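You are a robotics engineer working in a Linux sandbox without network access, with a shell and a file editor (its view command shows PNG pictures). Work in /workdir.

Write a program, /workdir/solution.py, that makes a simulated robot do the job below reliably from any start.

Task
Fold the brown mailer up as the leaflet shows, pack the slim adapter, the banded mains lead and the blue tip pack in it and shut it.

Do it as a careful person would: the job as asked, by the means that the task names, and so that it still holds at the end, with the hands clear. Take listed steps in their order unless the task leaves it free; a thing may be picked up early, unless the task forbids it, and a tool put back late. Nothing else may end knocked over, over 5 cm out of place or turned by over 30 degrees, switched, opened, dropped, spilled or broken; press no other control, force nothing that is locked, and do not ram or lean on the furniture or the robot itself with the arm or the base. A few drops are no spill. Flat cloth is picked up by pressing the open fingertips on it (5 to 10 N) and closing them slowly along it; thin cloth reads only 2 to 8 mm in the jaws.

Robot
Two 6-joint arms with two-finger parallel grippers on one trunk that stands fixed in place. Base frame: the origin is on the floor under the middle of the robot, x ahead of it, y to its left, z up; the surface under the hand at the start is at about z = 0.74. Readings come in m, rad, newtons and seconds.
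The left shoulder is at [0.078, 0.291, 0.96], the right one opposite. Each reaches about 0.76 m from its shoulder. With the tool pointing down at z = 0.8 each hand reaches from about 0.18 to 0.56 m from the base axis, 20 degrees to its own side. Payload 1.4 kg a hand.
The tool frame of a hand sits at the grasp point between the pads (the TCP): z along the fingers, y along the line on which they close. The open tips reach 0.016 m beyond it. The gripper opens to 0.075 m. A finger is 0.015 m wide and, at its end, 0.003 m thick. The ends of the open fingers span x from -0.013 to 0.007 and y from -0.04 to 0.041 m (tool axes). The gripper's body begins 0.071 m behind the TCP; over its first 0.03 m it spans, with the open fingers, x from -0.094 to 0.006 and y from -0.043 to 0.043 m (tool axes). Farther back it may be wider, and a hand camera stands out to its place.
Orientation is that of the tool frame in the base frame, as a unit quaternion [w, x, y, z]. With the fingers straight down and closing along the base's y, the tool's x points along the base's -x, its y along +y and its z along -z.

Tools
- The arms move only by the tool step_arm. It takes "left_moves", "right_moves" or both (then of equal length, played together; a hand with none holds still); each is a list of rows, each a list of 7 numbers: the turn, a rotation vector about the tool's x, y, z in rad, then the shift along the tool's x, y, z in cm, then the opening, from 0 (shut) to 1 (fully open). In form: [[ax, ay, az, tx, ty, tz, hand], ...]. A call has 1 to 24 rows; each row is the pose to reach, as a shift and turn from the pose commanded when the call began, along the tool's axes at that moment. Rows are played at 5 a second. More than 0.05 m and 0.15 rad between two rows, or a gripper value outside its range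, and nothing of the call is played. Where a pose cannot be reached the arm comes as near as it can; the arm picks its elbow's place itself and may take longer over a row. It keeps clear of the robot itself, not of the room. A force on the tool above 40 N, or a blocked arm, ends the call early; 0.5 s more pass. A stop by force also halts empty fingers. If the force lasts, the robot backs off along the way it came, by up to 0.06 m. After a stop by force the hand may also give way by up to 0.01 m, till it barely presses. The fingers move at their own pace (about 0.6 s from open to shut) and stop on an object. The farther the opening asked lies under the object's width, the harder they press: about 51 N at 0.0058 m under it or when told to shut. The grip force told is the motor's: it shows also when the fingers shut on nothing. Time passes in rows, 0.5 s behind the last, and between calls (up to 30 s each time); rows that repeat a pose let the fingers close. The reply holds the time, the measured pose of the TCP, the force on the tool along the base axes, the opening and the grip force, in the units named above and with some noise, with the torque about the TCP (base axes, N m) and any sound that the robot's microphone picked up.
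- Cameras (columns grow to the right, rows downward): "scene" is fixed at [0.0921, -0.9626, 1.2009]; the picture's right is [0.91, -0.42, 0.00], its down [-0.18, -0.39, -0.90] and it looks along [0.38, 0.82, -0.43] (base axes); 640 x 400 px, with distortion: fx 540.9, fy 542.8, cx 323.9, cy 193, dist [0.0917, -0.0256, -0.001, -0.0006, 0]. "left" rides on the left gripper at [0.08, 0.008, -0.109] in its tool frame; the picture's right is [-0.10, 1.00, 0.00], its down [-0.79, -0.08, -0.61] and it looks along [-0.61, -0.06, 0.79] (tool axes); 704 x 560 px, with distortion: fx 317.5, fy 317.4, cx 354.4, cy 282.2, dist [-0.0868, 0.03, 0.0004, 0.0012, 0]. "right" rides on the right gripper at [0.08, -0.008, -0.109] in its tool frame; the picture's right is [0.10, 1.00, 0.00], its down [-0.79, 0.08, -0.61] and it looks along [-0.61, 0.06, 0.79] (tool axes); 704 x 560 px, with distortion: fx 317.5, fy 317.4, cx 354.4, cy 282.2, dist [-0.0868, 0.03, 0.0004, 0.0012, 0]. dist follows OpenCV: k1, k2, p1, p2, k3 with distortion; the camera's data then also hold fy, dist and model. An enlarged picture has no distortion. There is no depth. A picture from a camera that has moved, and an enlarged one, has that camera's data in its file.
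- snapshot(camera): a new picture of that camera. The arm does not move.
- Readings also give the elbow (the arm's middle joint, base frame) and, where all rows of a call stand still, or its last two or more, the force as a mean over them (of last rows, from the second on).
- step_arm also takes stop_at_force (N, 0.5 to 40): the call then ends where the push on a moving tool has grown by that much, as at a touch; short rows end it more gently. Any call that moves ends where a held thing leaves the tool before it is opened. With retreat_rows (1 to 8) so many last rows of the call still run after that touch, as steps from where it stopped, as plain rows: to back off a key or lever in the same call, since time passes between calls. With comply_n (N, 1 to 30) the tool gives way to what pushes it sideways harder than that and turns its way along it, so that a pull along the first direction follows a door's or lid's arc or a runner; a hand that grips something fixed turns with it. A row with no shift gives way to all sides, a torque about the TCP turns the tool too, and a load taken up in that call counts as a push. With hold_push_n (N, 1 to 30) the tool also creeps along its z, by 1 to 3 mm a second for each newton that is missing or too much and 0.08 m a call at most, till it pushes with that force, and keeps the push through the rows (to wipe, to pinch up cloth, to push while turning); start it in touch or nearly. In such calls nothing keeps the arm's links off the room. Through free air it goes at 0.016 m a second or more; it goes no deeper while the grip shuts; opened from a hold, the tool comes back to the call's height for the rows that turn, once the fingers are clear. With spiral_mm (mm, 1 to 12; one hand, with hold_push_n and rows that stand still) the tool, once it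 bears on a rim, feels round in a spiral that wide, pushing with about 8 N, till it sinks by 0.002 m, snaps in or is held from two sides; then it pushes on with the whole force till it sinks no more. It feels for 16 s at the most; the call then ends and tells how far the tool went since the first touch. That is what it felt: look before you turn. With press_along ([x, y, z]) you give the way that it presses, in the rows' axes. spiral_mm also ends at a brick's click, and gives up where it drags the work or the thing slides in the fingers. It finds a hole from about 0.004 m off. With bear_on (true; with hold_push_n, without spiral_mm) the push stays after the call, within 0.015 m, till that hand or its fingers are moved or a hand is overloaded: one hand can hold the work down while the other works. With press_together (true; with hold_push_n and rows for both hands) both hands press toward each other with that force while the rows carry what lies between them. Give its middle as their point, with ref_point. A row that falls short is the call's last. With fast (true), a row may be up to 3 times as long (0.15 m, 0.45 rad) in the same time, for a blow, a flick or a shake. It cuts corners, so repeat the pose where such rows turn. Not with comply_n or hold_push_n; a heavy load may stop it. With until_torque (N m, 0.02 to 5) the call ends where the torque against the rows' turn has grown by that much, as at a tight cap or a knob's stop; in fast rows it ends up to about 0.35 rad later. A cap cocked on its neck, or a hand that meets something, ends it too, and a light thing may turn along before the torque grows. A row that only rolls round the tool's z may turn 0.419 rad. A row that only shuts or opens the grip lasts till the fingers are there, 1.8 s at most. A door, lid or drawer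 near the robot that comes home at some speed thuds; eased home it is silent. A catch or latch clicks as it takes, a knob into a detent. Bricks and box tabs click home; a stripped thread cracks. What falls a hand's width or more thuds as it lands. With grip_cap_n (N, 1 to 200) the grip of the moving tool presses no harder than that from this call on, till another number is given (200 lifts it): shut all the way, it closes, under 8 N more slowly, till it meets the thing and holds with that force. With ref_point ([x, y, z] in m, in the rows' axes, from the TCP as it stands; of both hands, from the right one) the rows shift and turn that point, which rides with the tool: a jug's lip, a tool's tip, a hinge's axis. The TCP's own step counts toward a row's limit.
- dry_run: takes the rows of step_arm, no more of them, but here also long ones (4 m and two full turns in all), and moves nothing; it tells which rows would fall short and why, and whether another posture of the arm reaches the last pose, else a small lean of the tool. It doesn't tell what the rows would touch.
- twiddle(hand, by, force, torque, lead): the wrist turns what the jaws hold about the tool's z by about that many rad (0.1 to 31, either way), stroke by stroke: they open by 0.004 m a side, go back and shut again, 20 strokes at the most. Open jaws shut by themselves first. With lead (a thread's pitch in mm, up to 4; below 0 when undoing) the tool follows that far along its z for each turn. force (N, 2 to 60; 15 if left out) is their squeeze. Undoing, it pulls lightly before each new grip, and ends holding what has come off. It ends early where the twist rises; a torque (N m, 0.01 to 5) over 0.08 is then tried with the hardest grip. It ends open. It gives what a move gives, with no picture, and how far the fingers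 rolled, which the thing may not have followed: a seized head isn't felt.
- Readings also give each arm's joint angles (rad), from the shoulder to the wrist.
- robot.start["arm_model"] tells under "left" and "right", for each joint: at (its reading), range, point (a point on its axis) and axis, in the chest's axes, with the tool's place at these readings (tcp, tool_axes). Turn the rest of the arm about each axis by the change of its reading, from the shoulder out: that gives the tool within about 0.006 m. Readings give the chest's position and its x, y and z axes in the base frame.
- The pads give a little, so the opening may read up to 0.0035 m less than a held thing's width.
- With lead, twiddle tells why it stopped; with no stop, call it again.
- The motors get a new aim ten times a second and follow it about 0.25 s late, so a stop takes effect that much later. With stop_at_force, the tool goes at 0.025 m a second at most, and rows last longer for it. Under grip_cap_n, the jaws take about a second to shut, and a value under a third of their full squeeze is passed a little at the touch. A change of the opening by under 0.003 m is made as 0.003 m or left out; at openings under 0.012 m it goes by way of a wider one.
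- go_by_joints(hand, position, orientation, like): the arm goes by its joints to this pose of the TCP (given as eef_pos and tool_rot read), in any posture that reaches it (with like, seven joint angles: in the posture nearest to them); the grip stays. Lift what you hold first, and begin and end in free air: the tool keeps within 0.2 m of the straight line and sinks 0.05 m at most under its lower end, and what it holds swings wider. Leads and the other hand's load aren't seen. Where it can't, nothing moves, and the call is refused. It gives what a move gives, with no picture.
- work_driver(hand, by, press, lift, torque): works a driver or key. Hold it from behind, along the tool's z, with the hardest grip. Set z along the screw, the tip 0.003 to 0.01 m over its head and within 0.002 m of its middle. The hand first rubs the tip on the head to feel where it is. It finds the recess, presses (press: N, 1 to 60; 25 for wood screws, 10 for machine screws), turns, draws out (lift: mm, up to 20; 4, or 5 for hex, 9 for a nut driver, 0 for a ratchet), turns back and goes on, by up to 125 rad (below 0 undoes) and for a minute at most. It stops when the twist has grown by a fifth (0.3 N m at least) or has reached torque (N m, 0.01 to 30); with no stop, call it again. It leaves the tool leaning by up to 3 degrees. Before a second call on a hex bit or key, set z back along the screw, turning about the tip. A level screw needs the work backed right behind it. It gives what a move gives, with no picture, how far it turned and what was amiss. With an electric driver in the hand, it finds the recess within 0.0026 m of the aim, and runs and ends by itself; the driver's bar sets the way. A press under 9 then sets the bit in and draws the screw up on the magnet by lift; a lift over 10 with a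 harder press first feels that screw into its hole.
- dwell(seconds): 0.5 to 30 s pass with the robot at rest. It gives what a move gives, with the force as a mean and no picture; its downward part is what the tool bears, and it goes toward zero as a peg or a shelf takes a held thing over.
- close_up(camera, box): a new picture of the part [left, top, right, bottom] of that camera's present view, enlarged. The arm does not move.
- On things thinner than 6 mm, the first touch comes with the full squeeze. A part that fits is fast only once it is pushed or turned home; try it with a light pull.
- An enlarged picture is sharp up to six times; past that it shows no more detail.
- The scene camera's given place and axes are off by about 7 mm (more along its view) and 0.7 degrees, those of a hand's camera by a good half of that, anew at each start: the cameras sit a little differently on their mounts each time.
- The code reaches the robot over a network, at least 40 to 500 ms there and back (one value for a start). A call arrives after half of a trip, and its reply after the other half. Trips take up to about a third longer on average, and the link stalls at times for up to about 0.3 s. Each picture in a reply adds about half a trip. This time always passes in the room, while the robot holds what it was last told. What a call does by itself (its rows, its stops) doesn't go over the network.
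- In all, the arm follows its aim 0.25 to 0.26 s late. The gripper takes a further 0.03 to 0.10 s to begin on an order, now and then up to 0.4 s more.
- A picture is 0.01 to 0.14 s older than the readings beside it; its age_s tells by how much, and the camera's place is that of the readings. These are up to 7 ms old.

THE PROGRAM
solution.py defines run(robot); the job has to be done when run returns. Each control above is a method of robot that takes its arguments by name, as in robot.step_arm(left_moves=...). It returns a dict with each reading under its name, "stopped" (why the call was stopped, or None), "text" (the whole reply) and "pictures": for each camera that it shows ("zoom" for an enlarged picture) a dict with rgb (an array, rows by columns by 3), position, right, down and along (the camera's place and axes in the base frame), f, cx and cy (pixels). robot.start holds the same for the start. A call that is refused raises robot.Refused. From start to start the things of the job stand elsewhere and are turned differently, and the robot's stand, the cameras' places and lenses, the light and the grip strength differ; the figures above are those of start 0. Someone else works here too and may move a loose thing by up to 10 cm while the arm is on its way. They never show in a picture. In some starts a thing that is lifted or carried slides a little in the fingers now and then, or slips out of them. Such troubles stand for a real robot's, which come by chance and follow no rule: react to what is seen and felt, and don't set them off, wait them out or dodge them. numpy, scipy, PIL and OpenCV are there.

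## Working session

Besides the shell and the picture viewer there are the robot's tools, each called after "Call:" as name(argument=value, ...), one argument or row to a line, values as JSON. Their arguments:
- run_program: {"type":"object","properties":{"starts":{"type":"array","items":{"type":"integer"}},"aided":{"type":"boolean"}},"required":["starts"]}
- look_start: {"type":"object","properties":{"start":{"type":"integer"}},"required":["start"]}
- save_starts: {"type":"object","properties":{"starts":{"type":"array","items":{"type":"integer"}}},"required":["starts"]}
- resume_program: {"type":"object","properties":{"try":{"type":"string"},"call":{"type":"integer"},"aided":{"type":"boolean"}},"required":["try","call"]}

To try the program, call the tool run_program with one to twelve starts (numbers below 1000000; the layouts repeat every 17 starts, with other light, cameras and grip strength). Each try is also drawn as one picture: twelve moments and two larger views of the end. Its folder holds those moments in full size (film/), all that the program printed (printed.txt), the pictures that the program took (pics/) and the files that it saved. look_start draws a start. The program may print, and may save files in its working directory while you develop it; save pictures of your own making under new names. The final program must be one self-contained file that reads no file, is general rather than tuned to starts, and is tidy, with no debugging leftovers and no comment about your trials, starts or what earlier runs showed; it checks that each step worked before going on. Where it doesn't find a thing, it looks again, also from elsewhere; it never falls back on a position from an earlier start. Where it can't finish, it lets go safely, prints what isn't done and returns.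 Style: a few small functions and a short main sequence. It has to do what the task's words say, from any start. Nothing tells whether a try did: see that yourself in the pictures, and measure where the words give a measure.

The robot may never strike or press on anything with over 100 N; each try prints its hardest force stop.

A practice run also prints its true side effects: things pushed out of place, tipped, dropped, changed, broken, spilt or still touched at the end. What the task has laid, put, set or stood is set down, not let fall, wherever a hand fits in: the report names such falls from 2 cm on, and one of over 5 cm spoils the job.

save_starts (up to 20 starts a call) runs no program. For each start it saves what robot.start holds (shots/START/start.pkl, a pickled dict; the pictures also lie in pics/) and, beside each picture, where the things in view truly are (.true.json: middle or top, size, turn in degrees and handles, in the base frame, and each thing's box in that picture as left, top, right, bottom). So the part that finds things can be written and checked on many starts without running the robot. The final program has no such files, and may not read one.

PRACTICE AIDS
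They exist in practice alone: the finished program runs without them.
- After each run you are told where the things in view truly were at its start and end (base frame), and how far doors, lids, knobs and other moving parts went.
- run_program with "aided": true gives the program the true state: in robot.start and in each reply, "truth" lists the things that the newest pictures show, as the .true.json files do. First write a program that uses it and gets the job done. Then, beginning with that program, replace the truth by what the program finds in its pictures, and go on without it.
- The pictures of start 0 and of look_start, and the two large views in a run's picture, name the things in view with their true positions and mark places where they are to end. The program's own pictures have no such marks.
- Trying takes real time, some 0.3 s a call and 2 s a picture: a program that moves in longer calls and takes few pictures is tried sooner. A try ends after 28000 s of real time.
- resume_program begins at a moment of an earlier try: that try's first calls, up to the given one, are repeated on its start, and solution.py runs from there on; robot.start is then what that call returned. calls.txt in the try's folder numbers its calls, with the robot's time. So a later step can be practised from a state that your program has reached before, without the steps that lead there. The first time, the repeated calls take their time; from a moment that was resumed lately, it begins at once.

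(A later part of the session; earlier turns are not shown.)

```bash
cd /workdir; cat dev/geo.py; cat dev/tops.py dev/mont.py; ls runs | tail -50; ls runs/076_start0; ls shots/0 shots/0/pics
```

```text
from base1 import *
from scipy.spatial import ConvexHull, cKDTree
def box(x,y,z): return np.array([[a,b,c] for a in x for b in y for c in z],float)
def cyl(a,b,r,n=12):
    a=np.array(a,float);b=np.array(b,float); d=(b-a)/np.linalg.norm(b-a); u=np.cross(d,[.3,.5,.8]); u/=np.linalg.norm(u); v=np.cross(d,u)
    c=[r*(np.cos(t)*u+np.sin(t)*v) for t in np.arange(n)*2*np.pi/n]; return np.vstack([a+c,b+c])
def finger(s,w):
    def sl(z,x0,t): return [[6.5,0,z],[6.5,t,z],[x0,0,z],[x0,min(t,4),z],[max(x0,-20),t,z]]
    L=[sl(15,-6,2),sl(-13,-30,6.5),sl(-37,-50,15),sl(-55,-80,22),sl(-58,-97,22),sl(-72,-97,23)]
    return [np.array(a+b,float)*[1,s,1]+[0,s*w,0] for a,b in zip(L[:-1],L[1:])]
def hand_parts(g):
    w=37.5*g
    return finger(1,w)+finger(-1,w)+[box((-94,6),(-43,43),(-101,-71)),cyl((-44,0,-100),(-44,0,-197),29),box((-90,-70),(-14,14),(-130,-100)),box((78,102),(-13,13),(-132,-108)),cyl((-20,0,-135),(85,0,-120),6,6)]
def tf(T,P): return P@T[:3,:3].T+T[:3,3]
def arm_parts(h,T,g):
    q=ik(h,T)
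    P=[tf(T,p/1000) for p in hand_parts(g)]
    if q is None: return P
    F=fk(h,q,True)
    P+=[tf(F[3],cyl((38,0,-74),(97,0,-74),31)/1000),tf(F[3],cyl((0,-34,0),(0,34,0),33)/1000),tf(F[3],box((-28,70),(-28,28),(-42,-30))/1000),cyl(tf(F[2],np.array([.03,0,.06])),F[3][:3,3],.028),cyl(F[1][:3,3],F[2][:3,3],.035)]
    return P
def cloud(parts,d=.005):
    out=[]
    for P in parts:
        H=ConvexHull(P,qhull_options='QJ')
        for a,b,c in P[H.simplices]:
            n=int(max(np.linalg.norm(b-a),np.linalg.norm(c-a),np.linalg.norm(c-b))/d)+1
            i,j=np.meshgrid(np.arange(n+1),np.arange(n+1)); k=i+j<=n
            out.append(a+i[k,None]/n*(b-a)+j[k,None]/n*(c-a))
    X=np.vstack(out); _,i=np.unique(np.round(X/d*1.5),axis=0,return_index=True); return X[i]
def gjk(P,Q):
    """distance of two convex hulls (Gilbert / Frank-Wolfe with line search)"""
    x=P.mean(0)-Q.mean(0); lo=0
    for _ in range(60):
        s=P[np.argmin(P@x)]-Q[np.argmax(Q@x)]; n=np.linalg.norm(x)
        if n<1e-4: return 0.
        lo=max(lo,s@x/n)
        if n-lo<3e-4: break
        d=s-x; x=x+np.clip(-(x@d)/(d@d),0,1)*d
    return max(lo,n-.002) if lo>0 else max(0,n-.002)
def gap(PA,PB):
    c=[]
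    for i,P in enumerate(PA):
        for j,Q in enumerate(PB):
            c.append((np.linalg.norm(np.maximum(0,np.maximum(P.min(0)-Q.max(0),Q.min(0)-P.max(0)))),i,j))
    best=(9,0,0)
    for b,i,j in sorted(c):
        if b>=best[0]: break
        best=min(best,(gjk(PA[i],PB[j]),i,j))
    return best
NAMES=['f+']*5+['f-']*5+['body','motor','box','cam','boom','j5','j4','brk','fore','upper']
PLATE=[box((-.2,.187),(-.42,.42),(.78,.86))]
PAN={'base':(None,None,[(-103,-64),(103,-64),(103,64),(-103,64)]),
 'F':('base',((0,-64),(-1,0)),[(-100,-64),(100,-64),(100,-132),(-100,-132)]),
 'B':('base',((0,64),(1,0)),[(-100,64),(100,64),(100,132),(-100,132)]),
 'lid':('B',((0,132),(1,0)),[(-92,132),(92,132),(92,256),(-92,256)]),
 'tuck':('lid',((0,256),(1,0)),[(-88,256),(88,256),(88,297),(85,309),(78,316),(67,318.5),(-67,318.5),(-78,316),(-85,309),(-88,297)])}
for n,s in(('R',1),('L',-1)):
    m=lambda P:[(s*x,y) for x,y in P]
    ear=[(100,67.5),(156,67.5),(160,71),(160,114),(135,127.5),(100,130)]
    PAN[n+'F']=('F',((100*s,0),(0,-s)),m([(x,-y) for x,y in ear])); PAN[n+'B']=('B',((100*s,0),(0,-s)),m(ear))
    PAN[n+'out']=('base',((103.2*s,0),(0,-s)),m([(103.2,-65.5),(171.3,-65.5),(171.3,65.5),(103.2,65.5)]))
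    PAN[n+'top']=(n+'out',((171.3*s,0),(0,-s)),m([(171.3,-61.5),(178.2,-61.3),(178.2,61.3),(171.3,61.5)]))
    PAN[n+'in']=(n+'top',((178.2*s,0),(0,-s)),m([(178.2,-61.3),(244.3,-58.5),(244.3,58.5),(178.2,61.3)]))
    PAN[n+'wing']=('lid',((91.9*s,0),(0,-s)),m([(92,136),(105,138),(117,145),(130,157),(142,173),(151.5,188),(151.5,229),(92,250)]))
def panel_T(ang):
    T={}
    for n,(par,hg,_) in PAN.items():
        if par is None: T[n]=np.eye(4); continue
        o=pose([hg[0][0]/1000,hg[0][1]/1000,.0015]); T[n]=T[par]@o@pose(R=rv(np.radians(ang.get(n,0))*np.array([*hg[1],0.])))@inv(o)
    return T
def panels(B,ang):
    T=panel_T(ang); return {n:tf(B@T[n],np.array([[x,y,z] for z in(0,3) for x,y in P[2]])/1000) for n,P in PAN.items()}
def render(items,eye,at,f=1500,size=(640,480)):
    z=np.array(at,float)-eye; z/=np.linalg.norm(z); x=np.cross(z,[0,0,1] if abs(z[2])<.99 else [1,0,0]); x/=np.linalg.norm(x); R=np.stack([x,np.cross(z,x),z],1)
    im=np.full((size[1],size[0],3),225,np.uint8); Z=np.zeros(im.shape[:2])
    for P,col in items:
        H=ConvexHull(P,qhull_options='QJ'); Y=(P-eye)@R; uv=Y[:,:2]/Y[:,2:]*f+np.array(size)/2
        for sidx,eq in zip(H.simplices,H.equations):
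            if eq[:3]@eye+eq[3]<=0: continue
            t=uv[sidx]; x0,y0=np.maximum(np.floor(t.min(0)).astype(int),0); x1,y1=np.minimum(np.ceil(t.max(0)).astype(int)+1,size)
            if x1<=x0 or y1<=y0: continue
            M=np.c_[t,np.ones(3)]
            if abs(np.linalg.det(M))<1e-6: continue
            U,V=np.meshgrid(np.arange(x0,x1),np.arange(y0,y1)); w=np.stack([U,V,U*0+1],-1)@inv(M); iz=w@(1/Y[sidx,2]); k=(w.min(-1)>=-1e-6)&(iz>Z[y0:y1,x0:x1])
            Z[y0:y1,x0:x1][k]=iz[k]; im[y0:y1,x0:x1][k]=np.array(col)*(.55+.45*abs(eq[:3]@[.25,.45,.86]))
    return im
def scene(B,ang,hands):
    it=[(P,(225,175,110) if n!='base' else (190,150,100)) for n,P in panels(B,ang).items()]
    for h,(T,g) in hands.items(): it+=[(P,(90,120,200) if h=='left' else (200,90,90)) for P in arm_parts(h,T,g)]
    return it
def check(B,ang,hands,tag=''):
    A={h:arm_parts(h,T,g) for h,(T,g) in hands.items()}; s=tag+' '; PP=panels(B,ang)
    for h,(T,g) in hands.items():
        q=ik(h,T); s+=f"{h[0]}: m{margin(h,T):.2f}"
        if q is not None and margin(h,T)<.25: s+=f"(j{np.argmin(np.minimum(q-LO,HI-q))+1})"
        d=gap(A[h][:-1],PLATE); s+=f" plate {d[0]*1000:.0f}" if d[0]<.03 else ''
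        lo=min((p[:,2].min(),NAMES[i]) for i,p in enumerate(A[h]) if i>9); s+=f" low {lo[1]} {(lo[0]-.74)*1000:.0f}" if lo[0]<.765 else ''
        for n,P in PP.items():
            d=gap(A[h][:16],[P])
            if d[0]<.008: s+=f" {n}:{d[0]*1000:.0f}/{NAMES[d[1]]}{d[1]%5 if d[1]<10 else ''}"
        s+='; '
    if len(A)==2: d=gap(A['left'],A['right']); s+=f"arms {d[0]*1000:.0f} {NAMES[d[1]]}-{NAMES[d[2]]}"
    print(s)
def ori(az,lean=0,toward=0): return Rz(toward)@Ry(-lean)@Rz(az-toward)@np.diag([1.,-1,-1])
def tipB(B,x,y,z,R,off=(0,0,.014)): return B@pose(np.array([x,y,z])/1000-R@off,R)
def aim(az,inward=0,back=0): return rv(np.radians([back,inward,0]))@Rz(az)@np.diag([1.,-1,-1])
def at(B,h,x,y,z,R,fy=0):
    s=-SIDE[h]; M=np.diag([s,1,1]); N=np.diag([1,s,1])
    p=np.array([x,y,z])/1000-R@[0,fy/1000,.014]
    return B@pose(M@p,M@R@N)
def tilt(B,th):
    o=pose([0,.064,.0015]); return B@o@pose(R=Rx(-th))@inv(o)
def clear(B,ang,h,T,g,other=None,touch=(),cut=.03):
    """smallest clearance in mm (cut off), name"""
    m=margin(h,T)
    if m<.2: return -50+m,'joint'
    A=arm_parts(h,T,g); out=[(cut,'-'),((m-.2)*.1,'joint')]
    out+=[(min(p[:,2].min() for i,p in enumerate(A) if i not in(0,5))-.74,'table'),(gap(A[:-1],PLATE)[0]-.005,'plate')]
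    for n,P in panels(B,ang).items():
        if min(out)[0]<-.001: break
        parts=[p for i,p in enumerate(A[:17]) if not(n in touch and i in(0,5))]
        parts=[p for p in parts if np.linalg.norm(np.maximum(0,np.maximum(p.min(0)-P.max(0),P.min(0)-p.max(0))))<min(out)[0]+.001]
        if parts: out.append((gap(parts,[P])[0],n))
    if other is not None and min(out)[0]>0: out.append((gap(A,other)[0]-.015,'arm'))
    c,n=min(out); return round(c*1000,1),n
def search(B,ang,h,p,g=0,other=None,touch=(),azs=range(-165,70,15),ins=range(-15,76,15),backs=range(-30,61,15),fy=0,top=5,F=None):
    res=[]
    for az in azs:
        for i in ins:
            for b in backs:
                res.append((*clear(B,ang,h,at(B if F is None else F,h,*p,aim(az,i,b),fy),g,other,touch),az,i,b))
    res.sort(reverse=True); print(p,ang,res[:top])
def arcB(th,r,x=72,off=6):
    t=np.radians(th); return x,round(64+r*np.cos(t)+off*np.sin(t)),round(1.5+r*np.sin(t)-off*np.cos(t))
from fit0 import *
P,N=allsamples()
ims=[]
res=.003
X,Y=np.meshgrid(np.arange(.65,-.65,-res),np.arange(1.0,0.05,-res)); W=np.stack([Y,X,0*X+.742],-1)
for s in range(17):
    B=blank_pose(s); im=np.zeros(X.shape+(3,),np.uint8)
    for h in ['scene','left','right']:
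        p=load(f'../shots/{s}/pics/000_{h}'); C=campose(p); m=np.ones(p['rgb'].shape[:2],np.uint8)
        if h!='scene':
            C=B@fit(p,inv(B)@C,P,N)[0]; m=(~handmask(p)).astype(np.uint8); m[380:]=0
        uv=pj(p,C,W).astype(np.float32); Yc=(W-C[:3,3])@C[:3,:3]
        a=cv2.remap(p['rgb'],uv[...,0],uv[...,1],cv2.INTER_LINEAR); k=(cv2.remap(m,uv[...,0],uv[...,1],cv2.INTER_NEAREST)>0)&(np.hypot(Yc[...,0],Yc[...,1])<1.7*Yc[...,2])
        if h=='left': k&=(X>0)|(im.sum(2)==0)
        if h=='right': k&=(X<=0)|(im.sum(2)==0)
        im[k]=a[k]
    for x in np.arange(.1,1,.1):
        for y in np.arange(-.6,.61,.1): cv2.circle(im,(int((.65-y)/res),int((1-x)/res)),2 if abs(x-.4)<.01 and abs(y)<.01 else 1,(255,0,0),-1)
    cv2.putText(im,str(s),(5,20),0,.7,(255,255,0),2); ims.append(im)
ims+=[0*im]*3
Image.fromarray(np.vstack([np.hstack(ims[i*4:i*4+4]) for i in range(5)])).save('../pics/a.png')
import sys
from PIL import Image, ImageDraw
def mont(files,out,cols=3,w=None):
    ims=[Image.open(f).convert('RGB') for f in files]
    if w: ims=[m.resize((w,int(m.height*w/m.width)),Image.LANCZOS) for m in ims]
    cw=max(m.width for m in ims); rows=(len(ims)+cols-1)//cols
    hs=[max(m.height for m in ims[r*cols:(r+1)*cols]) for r in range(rows)]
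    W=Image.new('RGB',(cw*min(cols,len(ims)),sum(hs)))
    for i,m in enumerate(ims):
        ImageDraw.Draw(m).text((3,3),files[i].split('/')[-1][:-4],fill=(255,255,0))
        W.paste(m,((i%cols)*cw,sum(hs[:i//cols])))
    W.save(out)
if __name__=='__main__':
    mont(sys.argv[3:],'/workdir/pics/a.png',int(sys.argv[1]),int(sys.argv[2]) or None)
029_start0
030_start0
030_start12
030_start7
031_start0
032_start0
033_start0
034_start0
035_start0
036_start0
037_start0
038_start0
039_start0
040_start0
041_start0
042_start0
043_start0
044_start0
045_start0
046_start0
047_start0
048_start0
049_start0
050_start0
051_start0
052_start0
053_start0
054_start0
055_start0
056_start0
057_start0
058_start0
059_start0
060_start0
061_start0
062_start0
063_start0
064_start0
065_start0
066_start0
067_start0
068_start0
069_start0
070_start0
071_start0
072_start0
073_start0
074_start0
075_start0
076_start0
calls.txt
film
film.png
log.pkl
pics
printed.txt
solution.py
states.pkl
trace.pkl
z322_shut.png
z325_shut.png
z327_shut.png
shots/0:
pics
start.pkl

shots/0/pics:
000_left.json
000_left.png
000_left.true.json
000_right.json
000_right.png
000_right.true.json
000_scene.json
000_scene.png
000_scene.true.json
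```

```bash
cd /workdir; for r in 033 034 035 036 037 038 039 040 041 045 056 057; do echo "=== $r"; awk '/^def main/{p=1} p' runs/${r}_start0/solution.py | cut -c1-330; done
```

```text
=== 033
def main(A):
    h=R_; hold=A.force[L_].copy(); fy=37.5
    for az,i,b,n0,n1,st in [(0,0,12,6,6,.002),(0,0,4,6,6,.002),(0,0,4,4,4,.005),(0,0,-4,6,6,.002),(0,0,22,6,6,.002),(0,0,4,8,8,.01)]:
        o=aim(az,i,b); P=lambda s,z:at(h,55,-132+s,z,o,fy); F=lambda n,z:fH(h,0,n,z)
        A.move({h:P(-5,15)},force={h:Z3,L_:hold},grip={h:1},**FAST); A.move({h:P(-5,-2)},step=.006)
        A.move({h:P(0,-2)},force={h:F(n0,-1),L_:hold-F(n0*.6,0)},relax=[h],least=3,hold=0)
        A.move({},force={h:F(n0,-9)},least=2); out=[where(A,h,fy)[1:]]; A.snap(h,f'{b} seat {ang(A)}')
        A.move({},force={h:F(n1,0)},least=2); out+=[where(A,h,fy)[1:],ang(A)]; A.snap(h,f'{b} unload {ang(A)}')
        for z in (4,9):
            A.move({h:P(0,z)},step=st); w=where(A,h,fy); out+=[w[1:],ang(A)]; A.snap(h,f'{b} z{z} {ang(A)}')
            if w[1]>-115: break
        print(A.n,(az,i,b,n0,n1),*out,state(A)[:22])
        A.move({h:P(-5,9)},force={h:Z3,L_:hold},least=3)
=== 034
def main(A):
  for h,g in((R_,L_),(L_,R_)):
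    oh=aim(-20,25,0); o=aim(0,0,5); n='right' if h==R_ else 'left'
    A.move({g:at(g,55,42,50,oh),h:at(h,70,-138,50,o,37.5)},grip={g:0,h:1},**FAST)
    press(A,g,55,42,oh,14)
    for D in (7,5,9):
        trick(A,h,70,-132,(0,1),o,37.5,68,8,g,D=D,tries=1,skew=.3)
        A.move({h:[at(h,70,-125,12,o,37.5),at(h,70,-125,-2,o,37.5),at(h,70,-125,15,o,37.5)]},step=.008,hold=0)
    o=aim(-90,5,10); A.move({h:[at(h,150,-100,50,aim(-45,5,10)),at(h,250,0,50,o,-37.5)]},**FAST)
    unpress(A,g); A.move({g:at(g,55,0,30,oh)},hold=0); press(A,g,55,0,oh,14)
    for D in (7,9):
        trick(A,h,244.3,0,(-1,0),o,-37.5,141,6,g,D=D,tries=1,name=n+' outer wall')
        A.move({h:[at(h,237,0,15,o,-37.5),at(h,237,0,-2,o,-37.5),at(h,237,0,15,o,-37.5)]},step=.008,hold=0)
    unpress(A,g); oh=aim(-45,20,10); A.move({g:at(g,50,98,30,oh),h:at(h,165,92,40,o,-37.5)},hold=0); press(A,g,50,98,oh,14)
    for D in (7,9):
        trick(A,h,160,92,(-1,0),o,-37.5,60,8,g,D=D,tries=1,name=n+' back ear')
        A.move({h:[at(h,153,92,12,o,-37.5),at(h,153,92,-2,o,-37.5),at(h,153,92,15,o,-37.5)]},step=.008,hold=0)
    unpress(A,g); A.move({h:at(h,150,0,80,aim(-45,10,0)),g:at(g,150,0,80,aim(-45,10,0))},hold=0,**FAST); sync(A)
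=== 035
def main(A):
    h=R_; o=aim(0,0,5)
    trick(A,h,70,-132,(0,1),o,37.5,68,34,L_,skew=.3,step=.012); rp(A,'free',(h,37.5))
    o=aim(0,15,15); P=lambda y,z,g=1:at(h,65,y,z,o,37.5*g)
    A.move({h:[P(-140,30),P(-137,3)]},step=.012); rp(A,'down',(h,37.5))
    A.move({h:P(-122,3)},step=.008); rp(A,'in',(h,37.5))
    pol=lambda t,r:(-64-r*np.cos(np.radians(t))-1.5*np.sin(np.radians(t)),1.5+r*np.sin(np.radians(t))-1.5*np.cos(np.radians(t)))
    for t,r in [(20,52),(45,48),(70,46),(90,46),(120,48)]:
        A.move({h:P(*pol(t,r))},step=.012); rp(A,f'F{t}',(h,37.5))
    A.move({h:P(*pol(140,50),0)},grip={h:0},step=.012); rp(A,'F140',h)
    A.move({h:P(*pol(168,50),0)},force={h:[0,0,-6]},step=.01); rp(A,'F168',h)
    A.move({h:[P(*pol(t,52),0) for t in(150,120,90,70)]},force={h:Z3}); A.move({h:P(-90,90,0)}); rp(A,'off',h); look(A,'F')
    o=aim(0,25,0); P=lambda x,y,z,g=1:at(h,x,y,z,o,-37.5*g)
    A.move({h:[P(135,-82,95),P(135,-80,32)]},grip={h:1},**FAST); rp(A,'ear',(h,-37.5))
    for x,y in [(135,-58),(127,-40),(103,-27),(72,-27)]:
        A.move({h:P(x,y,32)},step=.012); rp(A,'ear',(h,-37.5))
    look(A,'ear')
    A.move({h:P(66,-45,32,.3)},grip={h:.3},hold=2); rp(A,'ear',h)
    A.move({h:P(66,-61,32,0)},grip={h:0},hold=3); rp(A,'pinch',h); print(A.r['right_gripper_width'])
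    A.move({h:P(66,-30,32,1)},grip={h:1},hold=2); A.move({h:P(66,-30,95,1)}); rp(A,'off',h); look(A,'ear')
=== 036
def main(A):
    h=R_; hold=A.force[L_].copy(); fy=37.5; L=68
    for b,skew,n1 in [(5,.3,6),(5,0,6),(5,0,10)]:
        o=aim(0,0,b); P=lambda s,z:at(h,70,-132+s,z,o,fy); F=lambda n,z:fH(h,-skew*n,n,z)
        A.move({h:P(-5,12)},hold=0,**FAST); A.move({h:P(-5,-3)},step=.006)
        A.move({h:P(0,-3)},force={h:F(11,-7),L_:hold-F(3,0)},relax=[h],least=4)
        A.move({},force={h:F(n1,0)},least=2); A.snap(h,f'unload {ang(A)}')
        for z in (4,8,11,14,17,20,24,28,32,36):
            A.move({h:P(L-np.sqrt(L*L-z*z),z)},step=.002); w=where(A,h,fy); A.snap(h,f'z{z} {ang(A)}'); print(A.n,z,w,ang(A),(B[:3,:3].T@A.push(h)).round(1))
            if ang(A)<1 and z>4: break
        else: return
        A.move({h:P(-10,z)},force={h:Z3,L_:hold},least=3)
=== 037
def main(A):
    h,g=R_,L_; oh=aim(-20,25,0)
    o=aim(-90,5,10); A.move({h:[at(h,150,-100,50,aim(-45,5,10)),at(h,250,0,50,o,-37.5)]},**FAST)
    unpress(A,g); A.move({g:at(g,55,0,30,oh)},hold=0); press(A,g,55,0,oh,14)
    slow(A,h,244.3,0,(-1,0),o,-37.5,141,g,'right outer wall',(10,20,30,45,60,75),step=.005)
    unpress(A,g); oh=aim(-45,20,10); A.move({g:at(g,50,98,30,oh),h:at(h,165,102,80,o,-37.5)},hold=0); press(A,g,50,98,oh,14)
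    slow(A,h,160,92,(-1,0),o,-37.5,60,g,'right back ear',(6,11,16,22,28,34))
    unpress(A,g); oh=aim(-20,30,0); o=aim(0,0,5); A.move({g:at(g,70,-30,30,oh),h:[at(h,160,92,80,aim(-90,5,10),-37.5),at(h,80,-137,80,o,37.5)]},hold=0); press(A,g,70,-30,oh,14)
    slow(A,h,80,-132,(0,1),o,37.5,68,g,'front wall',(4,8,11,14,17,22,28,34),skew=.3)
=== 038
def main(A):
    h,g=R_,L_; x=70; fy=37.5; o=aim(0,0,5); P=lambda s,z,o=o:at(h,x,-132+s,z,o,fy); F=lambda n,z:fH(h,0,n,z)
    def say(t): rp(A,t,(h,fy),(h,-fy)); print('     w',A.r['right_gripper_width'],A.r['right_gripper_force'],ang(A))
    A.move({h:P(-5,12)},hold=0,**FAST); A.move({h:P(-5,-3)},step=.006)
    A.move({h:P(0,-3)},force={h:F(10,-7)},relax=[h],least=4); say('seat')
    T=P(2,-2,aim(0,0,1.5)); A.move({h:T},force={h:wrench(T,F(5,-22),-15,h)},least=4); say('both')
    A.move({},grip={h:0},grip_cap_n=10,hold=5); say('grip'); A.snap(h,'grip')
    for a in (-3,-8,-14,-20,-28):
        T=at(h,x,-55,1,aim(0,0,a),-fy); A.move({h:T},force={h:wrench(T,F(4,-22),-fy,h)},turn=.03); say(f'a{a}'); A.snap(h,f'a{a} {ang(A)}')
    A.move({},grip={h:1},hold=2); say('open')
    A.move({},force={h:Z3},least=3); say('unl'); look(A,'F')
=== 039
def main(A):
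    park=lambda h:at(h,230,-60,130,aim(-45,10,10))
    A.move({h:park(h) for h in SIDE},**FAST)
    for h in (R_,L_):
        pinch(A,h,244.3,0,(-1,0),aim(-90,0,10),42,h+' inner wall')
        pinch(A,h,160,90,(-1,0),aim(-90,0,25),28,h+' back ear')
        A.move({h:park(h)},**FAST); sync(A)
    pinch(A,R_,35,-132,(0,1),aim(0,10,0),30,'front wall'); look(A,'pinched'); sync(A)
=== 040
def main(A):
    park=lambda h:at(h,230,-60,130,aim(-45,10,10))
    for h in (R_,L_):
        pinch(A,h,244.3,0,(-1,0),aim(-90,0,12),42,h+' inner wall')
        pinch(A,h,160,90,(-1,0),aim(-90,0,28),36,h+' back ear')
        A.move({h:park(h)},**FAST); sync(A)
    pinch(A,R_,45,-132,(0,1),aim(0,12,0),33,'front wall'); look(A,'pinched'); sync(A)
=== 041
def main(A):
    park=lambda h:at(h,230,-60,130,aim(-45,10,10))
    for h in (R_,L_):
        pinch(A,h,244.3,0,(-1,0),aim(-90,0,10),40,h+' inner wall')
        pinch(A,h,160,90,(-1,0),aim(-90,0,22),34,h+' back ear')
        A.move({h:park(h)},**FAST); sync(A)
    pinch(A,R_,60,-132,(0,1),aim(0,8,0),33,'front wall',W=20,N=8.5,fwd=3); look(A,'pinched'); sync(A)
=== 045
def main(A):
    h=R_; g=L_
    hold=sweep(A,h,(40,-64),(0,-1),aim(0,22,22),37.5,120,4,g,name='F')
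    P=lambda t,r,b=15:at(h,48,-64-r*np.cos(np.radians(t)),1.5+r*np.sin(np.radians(t)),aim(0,22,b))
    A.move({h:P(135,50)},grip={h:0},step=.012); rp(A,'F135',h)
    A.move({h:P(150,50)},force={h:fH(h,0,2,-5),g:hold},step=.012); rp(A,'F150',h)
    A.move({h:P(168,50)},force={h:[0,0,-7]},step=.01); rp(A,'F168',h)
    A.move({h:[P(t,52) for t in(150,120,90,70)]},force={h:Z3}); A.move({h:P(75,90)}); rp(A,'off',h); look(A,'F')
    if ang(A)<70: return
    o=aim(0,25,0); P=lambda x,y,z,g=1:at(h,x,y,z,o,-37.5*g)
    unpress(A,g); A.move({g:at(g,50,40,40,aim(-90,25,0))},hold=0); press(A,g,50,40,aim(-90,25,0),20)
    A.move({h:[P(135,-82,95),P(135,-80,32)]},grip={h:1},**FAST); rp(A,'ear',(h,-37.5))
    for x,y in [(135,-58),(127,-40),(103,-27),(72,-27)]:
        A.move({h:P(x,y,32)},step=.012); rp(A,'ear',(h,-37.5))
    look(A,'ear')
    A.move({h:P(66,-45,32,.3)},grip={h:.3},hold=2); rp(A,'ear',h)
    A.move({h:P(66,-61,32,0)},grip={h:0},hold=3); rp(A,'pinch',h); print(A.r['right_gripper_width'])
    A.move({h:P(66,-30,32,1)},grip={h:1},hold=2); A.move({h:P(66,-30,95,1)}); rp(A,'off',h); look(A,'ear')
=== 056
def main(A):
    QUIET[0]=1
    unpress(A,L_,100)
    fear(A,R_,L_); sync(A)
    fear(A,L_,R_); sync(A)
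    A.move({L_:at(L_,60,0,110,aim(-45,25,0)),R_:at(R_,100,0,110,aim(-90,25,10))},hold=0,**FAST)
    A.move({L_:at(L_,30,98,100,aim(-90,20,10)),R_:at(R_,168,92,100,aim(-90,40,15))},hold=0,**FAST)
    bear(A,R_,L_); sync(A)
    A.move({R_:at(R_,125,98,100,aim(-90,20,10)),L_:at(L_,100,92,100,aim(-90,40,15))},hold=0,**FAST)
    A.move({R_:at(R_,30,98,100,aim(-90,20,10))},hold=0,**FAST)
    bear(A,L_,R_); sync(A)
    A.move({R_:at(R_,60,98,100,aim(-90,20,10))},hold=0,**FAST)
    raiseB(A,L_,R_); sync(A); QUIET[0]=0
    roll(A,R_,L_)
=== 057
def main(A):
    h=R_; o=aim(0,25,15)
    A.move({h:[at(h,90,-100,110,o),at(h,70,-100,50,o)]},grip={h:0},hold=0,**FAST)
    A.move({h:at(h,70,-64,50,o)},force={h:fH(h,0,1.5,0)},step=.01); rp(A,'F',h); look(A,'F')
    A.move({h:[at(h,70,-100,50,o),at(h,110,-90,120,o)]},force={h:Z3},hold=0); look(A,'F')
    QUIET[0]=0
    roll(A,R_,L_)
```

```bash
cd /workdir; for r in 063 066 067 072 074 075 076; do echo "=== $r"; awk '/^def main/{p=1} p' runs/${r}_start0/solution.py | cut -c1-330; done; cat shots/0/pics/000_left.true.json | head -c 3500; cat shots/0/pics/000_left.json
```

```text
=== 063
def main(A):
    h=R_; g=L_; state(A)
    def say(t): rp(A,t,h); R=(inv(B)@A.true(h))[:3,2]; print('  ',A.r[h+'_gripper_width'],A.r[h+'_gripper_force'],[ang(A,'right '+n) for n in('outer wall','wall top','inner wall')],'lam',np.degrees(-np.arcsin(R[0])).round(1))
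    P=lambda x,z,lam,fy=0,b=24:at(h,x,-8,z,aim(-90,lam,b),fy)
    A.move({h:P(100,20,0)},step=.008,hold=0)
    A.move({},grip={h:0},least=2,force={h:[0,0,-3]},grip_cap_n=200,hold=4); say('shut')
    A.move({},force={h:[0,0,-8]},grip={h:0},grip_cap_n=20,least=2,hold=2); say('cap')
    for lam in (-5,-10,-15):
        A.move({h:P(100+25*np.sin(np.radians(-lam)),19,lam)},hold=2); say(f'lam{lam}')
    A.move({h:P(100,22,0)},force={h:Z3},least=2,grip={h:.5},hold=3); say('open')
=== 066
def main(A):
    h=L_; g=R_; state(A); y=-12
    P=lambda x,z,lam,fy=0,b=24:at(h,x,y,z,aim(-90,lam,b),fy)
    hold=six([0,0,-16]); F=lambda x,z:{h:fH(h,x,0,z),g:hold-six(fH(h,1.1*x,0,0))}
    def say(t): w=A.r[h+'_gripper_width']*500; rp(A,t,(h,-w),(h,w)); print('  ',A.r[h+'_gripper_width'],A.r[h+'_gripper_force'],[ang(A,h+' '+n) for n in('outer wall','wall top','inner wall')])
    for lam,w,z,f in ((55,50,56,(-3,-2)),(48,30,60,(-3,-5)),(38,19,61,(-3,-8)),(22,17,55,(-2,-10)),(10,17,44,(-1,-10)),(2,19,24,(-1,-10))):
        A.move({h:P(105,z,lam,-w/2)},grip={h:w/75},ramp=True,force=F(*f),turn=.08,least=3,step=.008,grip_cap_n=200); say(f'lam{lam}')
    A.move({h:P(100,20,0)},grip={h:0},least=2,force=F(0,-3),grip_cap_n=200,hold=4); say('shut')
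    A.move({},force={h:[0,0,-8]},grip={h:0},grip_cap_n=20,least=2,hold=0)
    for lam in (-8,-15):
        A.move({h:P(100+25*np.sin(np.radians(-lam)),19,lam)},hold=2); say(f'lam{lam}')
    A.move({h:P(100,22,0)},force={h:Z3},least=2,hold=0); A.move({},grip={h:.5},hold=2); say('open'); look(A,'rolled')
=== 067
def main(A):
    state(A); A.move({},force={R_:Z3},least=2,hold=0); A.move({},grip={R_:.5},hold=2)
    A.move({h:[at(h,100,-12,100,aim(-90,0,24)),at(h,190,-20,150,aim(-90,10,15))] for h in SIDE},**FAST); sync(A)
    pack(A,L_,'slim adapter',[.338,.4],-7,-46,2,25,z=12)
    pack(A,L_,'banded mains lead',[.544,.354],-165,54,2,25)
    A.move({L_:at(L_,190,-20,150,aim(-90,10,15))},**FAST)
    pack(A,R_,'blue tip pack',[.369,-.336],-59,8,-15,0)
    A.move({R_:at(R_,190,-20,150,aim(-90,10,15))},**FAST); look(A,'packed')
=== 072
def main(A):
    A.move({h:at(h,200,-50,150,aim(-70,15,20)) for h in SIDE},**FAST); sync(A)
    wings(A); sync(A); die(A); sync(A); tuckfold(A,R_); sync(A); shut(A,R_,L_)
=== 074
def main(A):
    h=R_; shut(A,R_,L_)
    A.move({h:at(h,15,-80,110,aim(0,20,12),37.5)},force={h:Z3,L_:Z3},step=.01); rp(A,'let',h)
    A.move({h:at(h,15,-75,160,aim(0,20,12),37.5)},step=.02); A.move({h:at(h,15,-40,150,aim(0,20,10))},grip={h:0},hold=3); rp(A,'over',h)
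    for y,z in((-40,105),(-45,85),(-48,72)):
        A.move({h:at(h,15,y,z,aim(0,20,10))},force={h:[0,0,-4]},step=.01); rp(A,'press',h)
    A.move({},force={h:[0,0,-10]},least=3); rp(A,'press',h)
    A.move({h:at(h,15,-48,110,aim(0,20,10))},force={h:Z3},step=.01); rp(A,'up',h); look(A,'shut',at=(0,0,60),w=120); A.call('dwell',seconds=5);  look(A,'shut',at=(0,0,60),w=120); print(state(A,full=True))
=== 075
def main(A):
    h,g=R_,L_
    A.move({h:at(h,*pt(tuckT(54,106),15,298,0),aim(0,20,15),37.5)},force={h:fH(h,0,4,-3),g:fH(g,0,-2,0)},step=.008); rp(A,'t106',(h,37.5))
    home(A,h,g)
    look(A,'shut',at=(0,0,60),w=100); A.call('dwell',seconds=10);  look(A,'shut',at=(0,0,60),w=100); print(state(A,full=True))
=== 076
def main(A):
    h,g=R_,L_
    A.move({h:at(h,25,-30,135,aim(0,20,10)),g:at(g,60,120,90,aim(-75,52,0))},grip={h:0},hold=3); rp(A,'over',h)
    for y,z,f in((-34,98,2),(-38,85,3),(-40,75,4),(-40,70,6),(-40,70,12)):
        A.move({h:at(h,25,y,z,aim(0,20,10))},force={h:[0,0,-f]},step=.008); rp(A,'press',h)
    look(A,'shut',at=(0,0,60),w=100)
    A.move({},force={h:[0,0,-2]},least=3); rp(A,'ease',h)
    A.move({h:at(h,25,-40,120,aim(0,20,10))},force={h:Z3},step=.005); rp(A,'up',h)
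    look(A,'shut',at=(0,0,60),w=100); A.call('dwell',seconds=10);  look(A,'shut',at=(0,0,60),w=100); print(state(A,full=True))
{"time_s": 0.0, "things": [{"name": "brown mailer", "centre": [0.366, -0.027, 0.741], "size": [0.206, 0.128, 0.003], "yaw": -78.0, "tilt": 0, "foot_top_z": [0.74, 0.743], "box": [156, 134, 329, 268]}, {"name": "slim adapter", "centre": [0.411, 0.278, 0.753], "size": [0.104, 0.048, 0.026], "yaw": -7.0, "tilt": 0, "foot_top_z": [0.74, 0.766], "box": [447, 167, 502, 251]}, {"name": "brown mailer inside", "top": [0.37, -0.026, 0.743], "size": [0.162, 0.101], "yaw": -78.0}, {"name": "banded mains lead", "centre": [0.544, 0.354, 0.749], "size": [0.1, 0.032, 0.018], "yaw": -165.0, "tilt": 0, "foot_top_z": [0.74, 0.758], "box": [505, 255, 534, 308]}, {"name": "blue tip pack", "centre": [0.369, -0.336, 0.749], "size": [0.055, 0.04, 0.018], "yaw": -59.0, "tilt": 0, "foot_top_z": [0.74, 0.758], "box": [49, 226, 92, 266]}, {"name": "brown mailer right front ear", "centre": [0.299, -0.173, 0.741], "handles": [[0.308, -0.195, 0.741]], "moves": "turns", "axis": [-0.98, -0.21, 0.0], "pivot": [0.291, -0.145, 0.741], "now": -0.0, "shut_open": [90.0, 0.0], "box": [102, 154, 157, 211]}, {"name": "brown mailer right outer wall", "centre": [0.395, -0.161, 0.741], "moves": "turns", "axis": [-0.98, -0.21, 0.0], "pivot": [0.388, -0.127, 0.741], "now": 0.0, "shut_open": [90.0, 0.0], "box": [124, 198, 215, 280]}, {"name": "brown mailer front wall", "centre": [0.27, -0.047, 0.741], "moves": "turns", "axis": [-0.21, 0.98, 0.0], "pivot": [0.303, -0.04, 0.741], "now": 0.0, "shut_open": [90.0, 0.0], "box": [119, 76, 279, 199]}, {"name": "brown mailer left inner wall", "centre": [0.321, 0.18, 0.741], "handles": [[0.315, 0.205, 0.741]], "moves": "turns", "axis": [0.98, 0.21, 0.0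], "pivot": [0.328, 0.147, 0.741], "now": 0.0, "shut_open": [90.0, 0.0], "box": [338, 87, 428, 205]}, {"name": "brown mailer left wall top", "centre": [0.328, 0.144, 0.741], "moves": "turns", "axis": [0.98, 0.21, 0.0], "pivot": [0.329, 0.141, 0.741], "now": 0.0, "shut_open": [90.0, 0.0], "box": [333, 111, 378, 206]}, {"name": "brown mailer right wall top", "centre": [0.403, -0.197, 0.741], "moves": "turns", "axis": [-0.98, -0.21, 0.0], "pivot": [0.402, -0.194, 0.741], "now": 0.0, "shut_open": [90.0, 0.0], "box": [123, 217, 183, 279]}, {"name": "brown mailer left outer wall", "centre": [0.336, 0.108, 0.741], "moves": "turns", "axis": [0.98, 0.21, 0.0], "pivot": [0.344, 0.074, 0.741], "now": 0.0, "shut_open": [90.0, 0.0], "box": [279, 109, 375, 225]}, {"name": "brown mailer left front ear", "centre": [0.244, 0.079, 0.741], "handles": [[0.243, 0.102, 0.741]], "moves": "turns", "axis": [0.98, 0.21, 0.0], "pivot": [0.248, 0.05, 0.741], "now": -0.0, "shut_open": [90.0, 0.0], "box": [245, 65, 320, 136]}, {"name": "brown mailer right inner wall", "centre": [0.411, -0.233, 0.741], "handles": [[0.417, -0.258, 0.741]], "moves": "turns", "axis": [-0.98, -0.21, 0.0], "pivot": [0.404, -0.201, 0.741], "now": 0.0, "shut_open": [90.0, 0.0], "box": [97, 218, 179, 288]}, {"name": "brown mailer right back ear", "centre": [0.488, -0.132, 0.741], "handles": [[0.489, -0.155, 0.741]], "moves": "turns", "axis": [-0.98, -0.21, 0.0], "pivot": [0.484, -0.103, 0.741], "now": 0.0, "shut_open": [90.0, 0.0], "box": [191, 268, 237, 300]}, {"name": "brown mailer left back ear", "centre": [0.433, 0.12, 0.741], "handles": [[0.424, 0.142, 0.741]], "moves": "turns", "axis": [0.98, 0.21, 0.0], "pivot": [0.441, 0.092, 0.741], "now": 0.0, "shut_open": [90.0, 0.0], "box": [328, 213, 380, 261]}]}{"position": [0.2086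, 0.1774, 1.1274], "right": [0.1049, 0.9944, -0.0175], "down": [0.7816, -0.0715, 0.6196], "along": [0.6149, -0.0786, -0.7848], "f": 317.5, "cx": 354.4, "cy": 282.2, "fy": 317.4, "dist": [-0.0868, 0.03, 0.0004, 0.0012, 0], "model": "radial", "age_s": 0.025}
```

```bash
cd /workdir; for r in 030_start0 031_start0 032_start0 043_start0 044_start0 064_start0 065_start0; do echo "=== $r"; awk '/^def main/{p=1} p' runs/${r}/solution.py | cut -c1-300; done; cat dev/cal0.py; head -40 runs/041_start0/calls.txt | cut -c1-150
```

```text
=== 030_start0
=== 031_start0
def main(A):
    h=R_; oh=aim(-20,25,0); o=aim(0,0,12)
    A.move({L_:at(L_,55,42,50,oh),h:at(h,55,-138,50,o,37.5)},grip={L_:0,h:1},**FAST)
    press(A,L_,55,42,oh,14); rp(A,'hold',L_)
    trick(A,h,55,-132,(0,1),o,37.5,68,32,L_)
    o=aim(0,20,12); P=lambda y,z,g=1:at(h,58,y,z,o,37.5*g)
    A.move({h:[P(-140,30),P(-139,5)]},step=.012); rp(A,'down',(h,37.5))
    A.move({h:P(-126,6)},step=.008); rp(A,'in',(h,37.5))
    pol=lambda t,r:(-64-r*np.cos(np.radians(t))-1.5*np.sin(np.radians(t)),1.5+r*np.sin(np.radians(t))-1.5*np.cos(np.radians(t)))
    for t,r in [(25,56),(45,52),(70,49),(90,48),(120,48)]:
        A.move({h:P(*pol(t,r))},step=.012); rp(A,f'F{t}',(h,37.5))
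    A.move({h:P(*pol(140,50),0)},grip={h:0},step=.012); rp(A,'F140',h)
    A.move({h:P(*pol(168,50),0)},force={h:[0,0,-6]},step=.01); rp(A,'F168',h)
    A.move({h:[P(*pol(t,52),0) for t in(150,120,90,70)]},force={h:Z3}); A.move({h:P(-90,90,0)}); rp(A,'off',h); look(A,'F')
    o=aim(0,25,0); P=lambda x,y,z,g=1:at(h,x,y,z,o,-37.5*g)
    A.move({h:[P(135,-82,95),P(135,-80,32)]},grip={h:1},**FAST); rp(A,'ear',(h,-37.5))
    for x,y in [(135,-58),(127,-40),(103,-27),(72,-27)]:
        A.move({h:P(x,y,32)},step=.012); rp(A,'ear',(h,-37.5))
    look(A,'ear')
    A.move({h:P(66,-45,32,.3)},grip={h:.3},hold=2); rp(A,'ear',h)
    A.move({h:P(66,-61,32,0)},grip={h:0},hold=3); rp(A,'pinch',h); print(A.r['right_gripper_width'])
    A.move({h:P(66,-30,32,1)},grip={h:1},hold=2); A.move({h:P(66,-30,95,1)}); rp(A,'off',h); look(A,'ear')
=== 032_start0
def main(A):
    h=R_; o=aim(0,0,12); fy=37.5; hold=A.force[L_].copy()
    P=lambda s,z:at(h,55,-132+s,z,o,fy); F=lambda n,z:fH(h,0,n,z)
    rp(A,'land',(h,fy)); tipzoom(A,h,fy,'land'); A.snap(h)
    for N,dn in ((2,0),(4,-1),(6,-2),(8,-3),(10,-3),(10,-8),(6,-8),(6,0),(3,0)):
        A.move({h:P(0,-2)},force={h:F(N,dn),L_:hold-F(N/2,0)},relax=[h],least=2); rp(A,f'N{N}',(h,fy)); tipzoom(A,h,fy,f'N{N}_{-dn}'); A.snap(h)
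    for z in (1,3):
        A.move({h:P(0,z)},step=.002); rp(A,f'z{z}',(h,fy)); tipzoom(A,h,fy,f'z{z}')
=== 043_start0
def main(A):
    h=R_; g=L_
    P=lambda u,z,gg=1,b=22:at(h,55,-64-u,z,aim(0,20,b),37.5*gg)
    A.move({h:P(78,60),g:at(g,45,16,70,aim(-90,25,0))},grip={g:0},grip_cap_n=200,hold=0,**FAST)
    press(A,g,35,16,aim(-90,25,0),18)
    A.move({h:[P(76,30),P(73,3)]},step=.012); rp(A,'down',(h,37.5),g)
    A.move({h:P(61,3)},force={h:fH(h,0,2,0)},step=.008); rp(A,'in',(h,37.5))
    for t,s,b in [(22,13,22),(35,14,22),(50,17,22),(70,20,20),(90,22,15),(120,20,15)]:
        a=np.radians(t); fr=1.5 if t<60 else 0
        A.move({h:P(*edge(t,68,s,b),b=b)},force={h:fH(h,0,2*np.sin(a)+fr*np.cos(a),2*np.cos(a)-fr*np.sin(a))},step=.012); rp(A,f'F{t} {np.round(edge(t,68,s,b))}',(h,37.5))
    A.move({h:P(*edge(140,68,18,0),0,15)},grip={h:0},step=.012); rp(A,'F140',h)
    A.move({h:P(*edge(168,68,18,0),0,15)},force={h:[0,0,-6]},step=.01); rp(A,'F168',h)
    A.move({h:[P(*edge(t,68,16,0),0,15) for t in(150,120,90,70)]},force={h:Z3}); A.move({h:P(26,90,0,15)}); rp(A,'off',h); look(A,'F')
    if ang(A)<70: return
    o=aim(0,25,0); P=lambda x,y,z,g=1:at(h,x,y,z,o,-37.5*g)
    A.move({h:[P(135,-82,95),P(135,-80,32)]},grip={h:1},**FAST); rp(A,'ear',(h,-37.5))
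    for x,y in [(135,-58),(127,-40),(103,-27),(72,-27)]:
        A.move({h:P(x,y,32)},step=.012); rp(A,'ear',(h,-37.5))
    look(A,'ear')
    A.move({h:P(66,-45,32,.3)},grip={h:.3},hold=2); rp(A,'ear',h)
    A.move({h:P(66,-61,32,0)},grip={h:0},hold=3); rp(A,'pinch',h); print(A.r['right_gripper_width'])
    A.move({h:P(66,-30,32,1)},grip={h:1},hold=2); A.move({h:P(66,-30,95,1)}); rp(A,'off',h); look(A,'ear')
=== 044_start0
def main(A):
    h=R_; g=L_
    P=lambda u,z,gg=1,b=22:at(h,40,-64-u,z,aim(0,22,b),37.5*gg)
    A.move({h:P(78,60),g:at(g,45,16,70,aim(-90,25,0))},grip={g:0},grip_cap_n=200,hold=0,**FAST)
    press(A,g,35,10,aim(-90,25,0),22); hold=A.force[g][:3].copy()
    A.move({h:[P(76,30),P(73,6)]},step=.012); rp(A,'down',(h,37.5),g)
    A.move({h:P(63,6)},force={h:fH(h,0,2,0)},step=.008); rp(A,'in',(h,37.5))
    ft=2
    for k in range(14):
        th=ang(A); w=where(A,h,37.5); u,z=-64-w[1],w[2]-1.5
        d=np.radians(12); a=np.radians(th+12); fr=2.5 if th<45 else 1 if th<60 else 0
        f=fH(h,0,ft*np.sin(a)+fr*np.cos(a),ft*np.cos(a)-fr*np.sin(a))
        A.move({h:P(u*np.cos(d)-z*np.sin(d),1.5+u*np.sin(d)+z*np.cos(d))},force={h:f,g:hold-.7*f*[1,1,0]},step=.012,hold=2); rp(A,f'ft{ft}',(h,37.5),g); print('     ',ang(A),B[:3,:3].T@A.r[h+'_contact_force'])
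        if ang(A)<th+9: ft+=1
        if ang(A)<th-5 or ang(A)>110: break
    look(A,'F')
=== 064_start0
def main(A):
    h=L_; g=R_; state(A)
    A.move({g:at(g,100,-5,25,aim(-90,0,24))},hold=0); A.move({},grip={g:0},grip_cap_n=200,hold=3); A.move({},force={g:[0,0,-10],h:Z3},least=2,hold=0)
    A.move({},grip={h:.5},hold=2); rp(A,'let',h,g)
    A.move({h:[at(h,105,0,95,aim(-90,5,40)),at(h,150,-12,125,aim(-90,20,24))]},**FAST); rp(A,'up',h); look(A,'free')
    roll(A,h,g,W=16)
=== 065_start0
def main(A):
    h=L_; g=R_; state(A)
    def say(t): rp(A,t,h); print('  ',A.r[h+'_gripper_width'],A.r[h+'_gripper_force'],[ang(A,'left '+n) for n in('outer wall','wall top','inner wall')])
    A.move({h:at(h,98,-8,100,aim(-90,0,24))}); say('up')
    o=aim(-20,8,15)
    A.move({h:at(h,99,-10,100,o)},grip={h:0},**FAST)
    A.move({h:at(h,99,-10,72,o)},step=.008); say('touch')
    for n in (6,12,18,24):
        A.move({h:at(h,98,-10,70,o)},force={h:fH(h,-.15*n,0,-n)},least=2,hold=1); say(f'n{n}')
    look(A,'top')
    unpress(A,h,30); say('off'); look(A,'top')
from fit0 import *
P,N=allsamples()
out=[]
for s in range(17):
    B=blank_pose(s); d=pickle.load(open(f'../shots/{s}/start.pkl','rb'))
    for h in SIDE:
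        p=load(f'../shots/{s}/pics/000_{h}'); C0=inv(B)@campose(p); C,n,e=fit(p,C0,P,N)
        T=B@C@inv(mount(h)); T0=read(d,h)
        print(s,h[0],n,round(e,2),(1000*(T-T0)[:3,3]).round(1),np.degrees(logR(T[:3,:3]@T0[:3,:3].T)).round(1),end=' | ')
    print()
L=pickle.load(open('../runs/004_start0/log.pkl','rb'))
prev={}
for i,l in enumerate(L):
    h=l['cam']; p=l['pic']; B=blank_pose(0)
    if i>=11: B[:2,3]+=[.0043,.0025]
    C0=inv(B)@read(l['r'],h)@prev.get(h,np.eye(4))@mount(h)
    C,n,e=fit(p,C0,P,N); T=B@C@inv(mount(h)); T0=read(l['r'],h)
    if n>60 and e<.7: prev[h]=inv(T0)@T
    q=ik(h,T)
    print(i,h[0],n,round(e,2),(1000*(T-T0)[:3,3]).round(1),np.degrees(logR(T[:3,:3]@T0[:3,:3].T)).round(1),'tool',(1000*(inv(T0)@T)[:3,3]).round(1),np.degrees(logR((inv(T0)@T)[:3,:3])).round(1),'dq',None if q is None else np.degrees(q-joints(l['r'],h)).round(1),'q',joints(l['r'],h).round(1))
    out.append((h,n,e,T,l['r']))
pickle.dump(out,open('cal0.pkl','wb'))
1 4.6 s step_arm
2 7.1 s step_arm
3 10.7 s step_arm
4 13.0 s step_arm
5 18.8 s step_arm
6 20.1 s step_arm
7 22.7 s step_arm
8 24.4 s step_arm
9 25.7 s step_arm
10 27.6 s step_arm
11 28.8 s step_arm
12 30.5 s step_arm
13 30.9 s snapshot
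14 32.7 s step_arm
15 34.4 s step_arm
16 35.5 s step_arm
17 37.5 s step_arm
18 38.6 s step_arm
19 40.3 s step_arm
20 40.7 s snapshot
21 43.1 s step_arm
22 45.2 s step_arm
23 47.3 s step_arm
24 50.5 s step_arm
25 52.6 s step_arm
26 54.5 s step_arm
27 56.5 s step_arm
28 58.8 s step_arm
29 61.4 s step_arm
30 63.2 s step_arm
31 64.7 s step_arm
32 66.8 s step_arm
33 70.6 s step_arm
34 71.9 s step_arm
35 74.2 s step_arm
36 76.2 s step_arm
37 77.9 s step_arm
38 79.5 s step_arm
39 81.6 s step_arm
40 85.3 s step_arm
```

View /workdir/start0/pics/000_left.png

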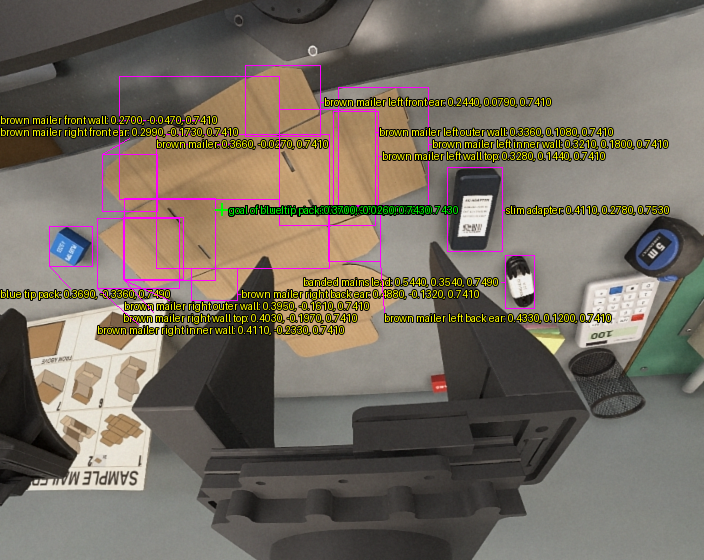

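```bash
cd /workdir/dev; python3 tops.py; echo done
```

```text
done
```

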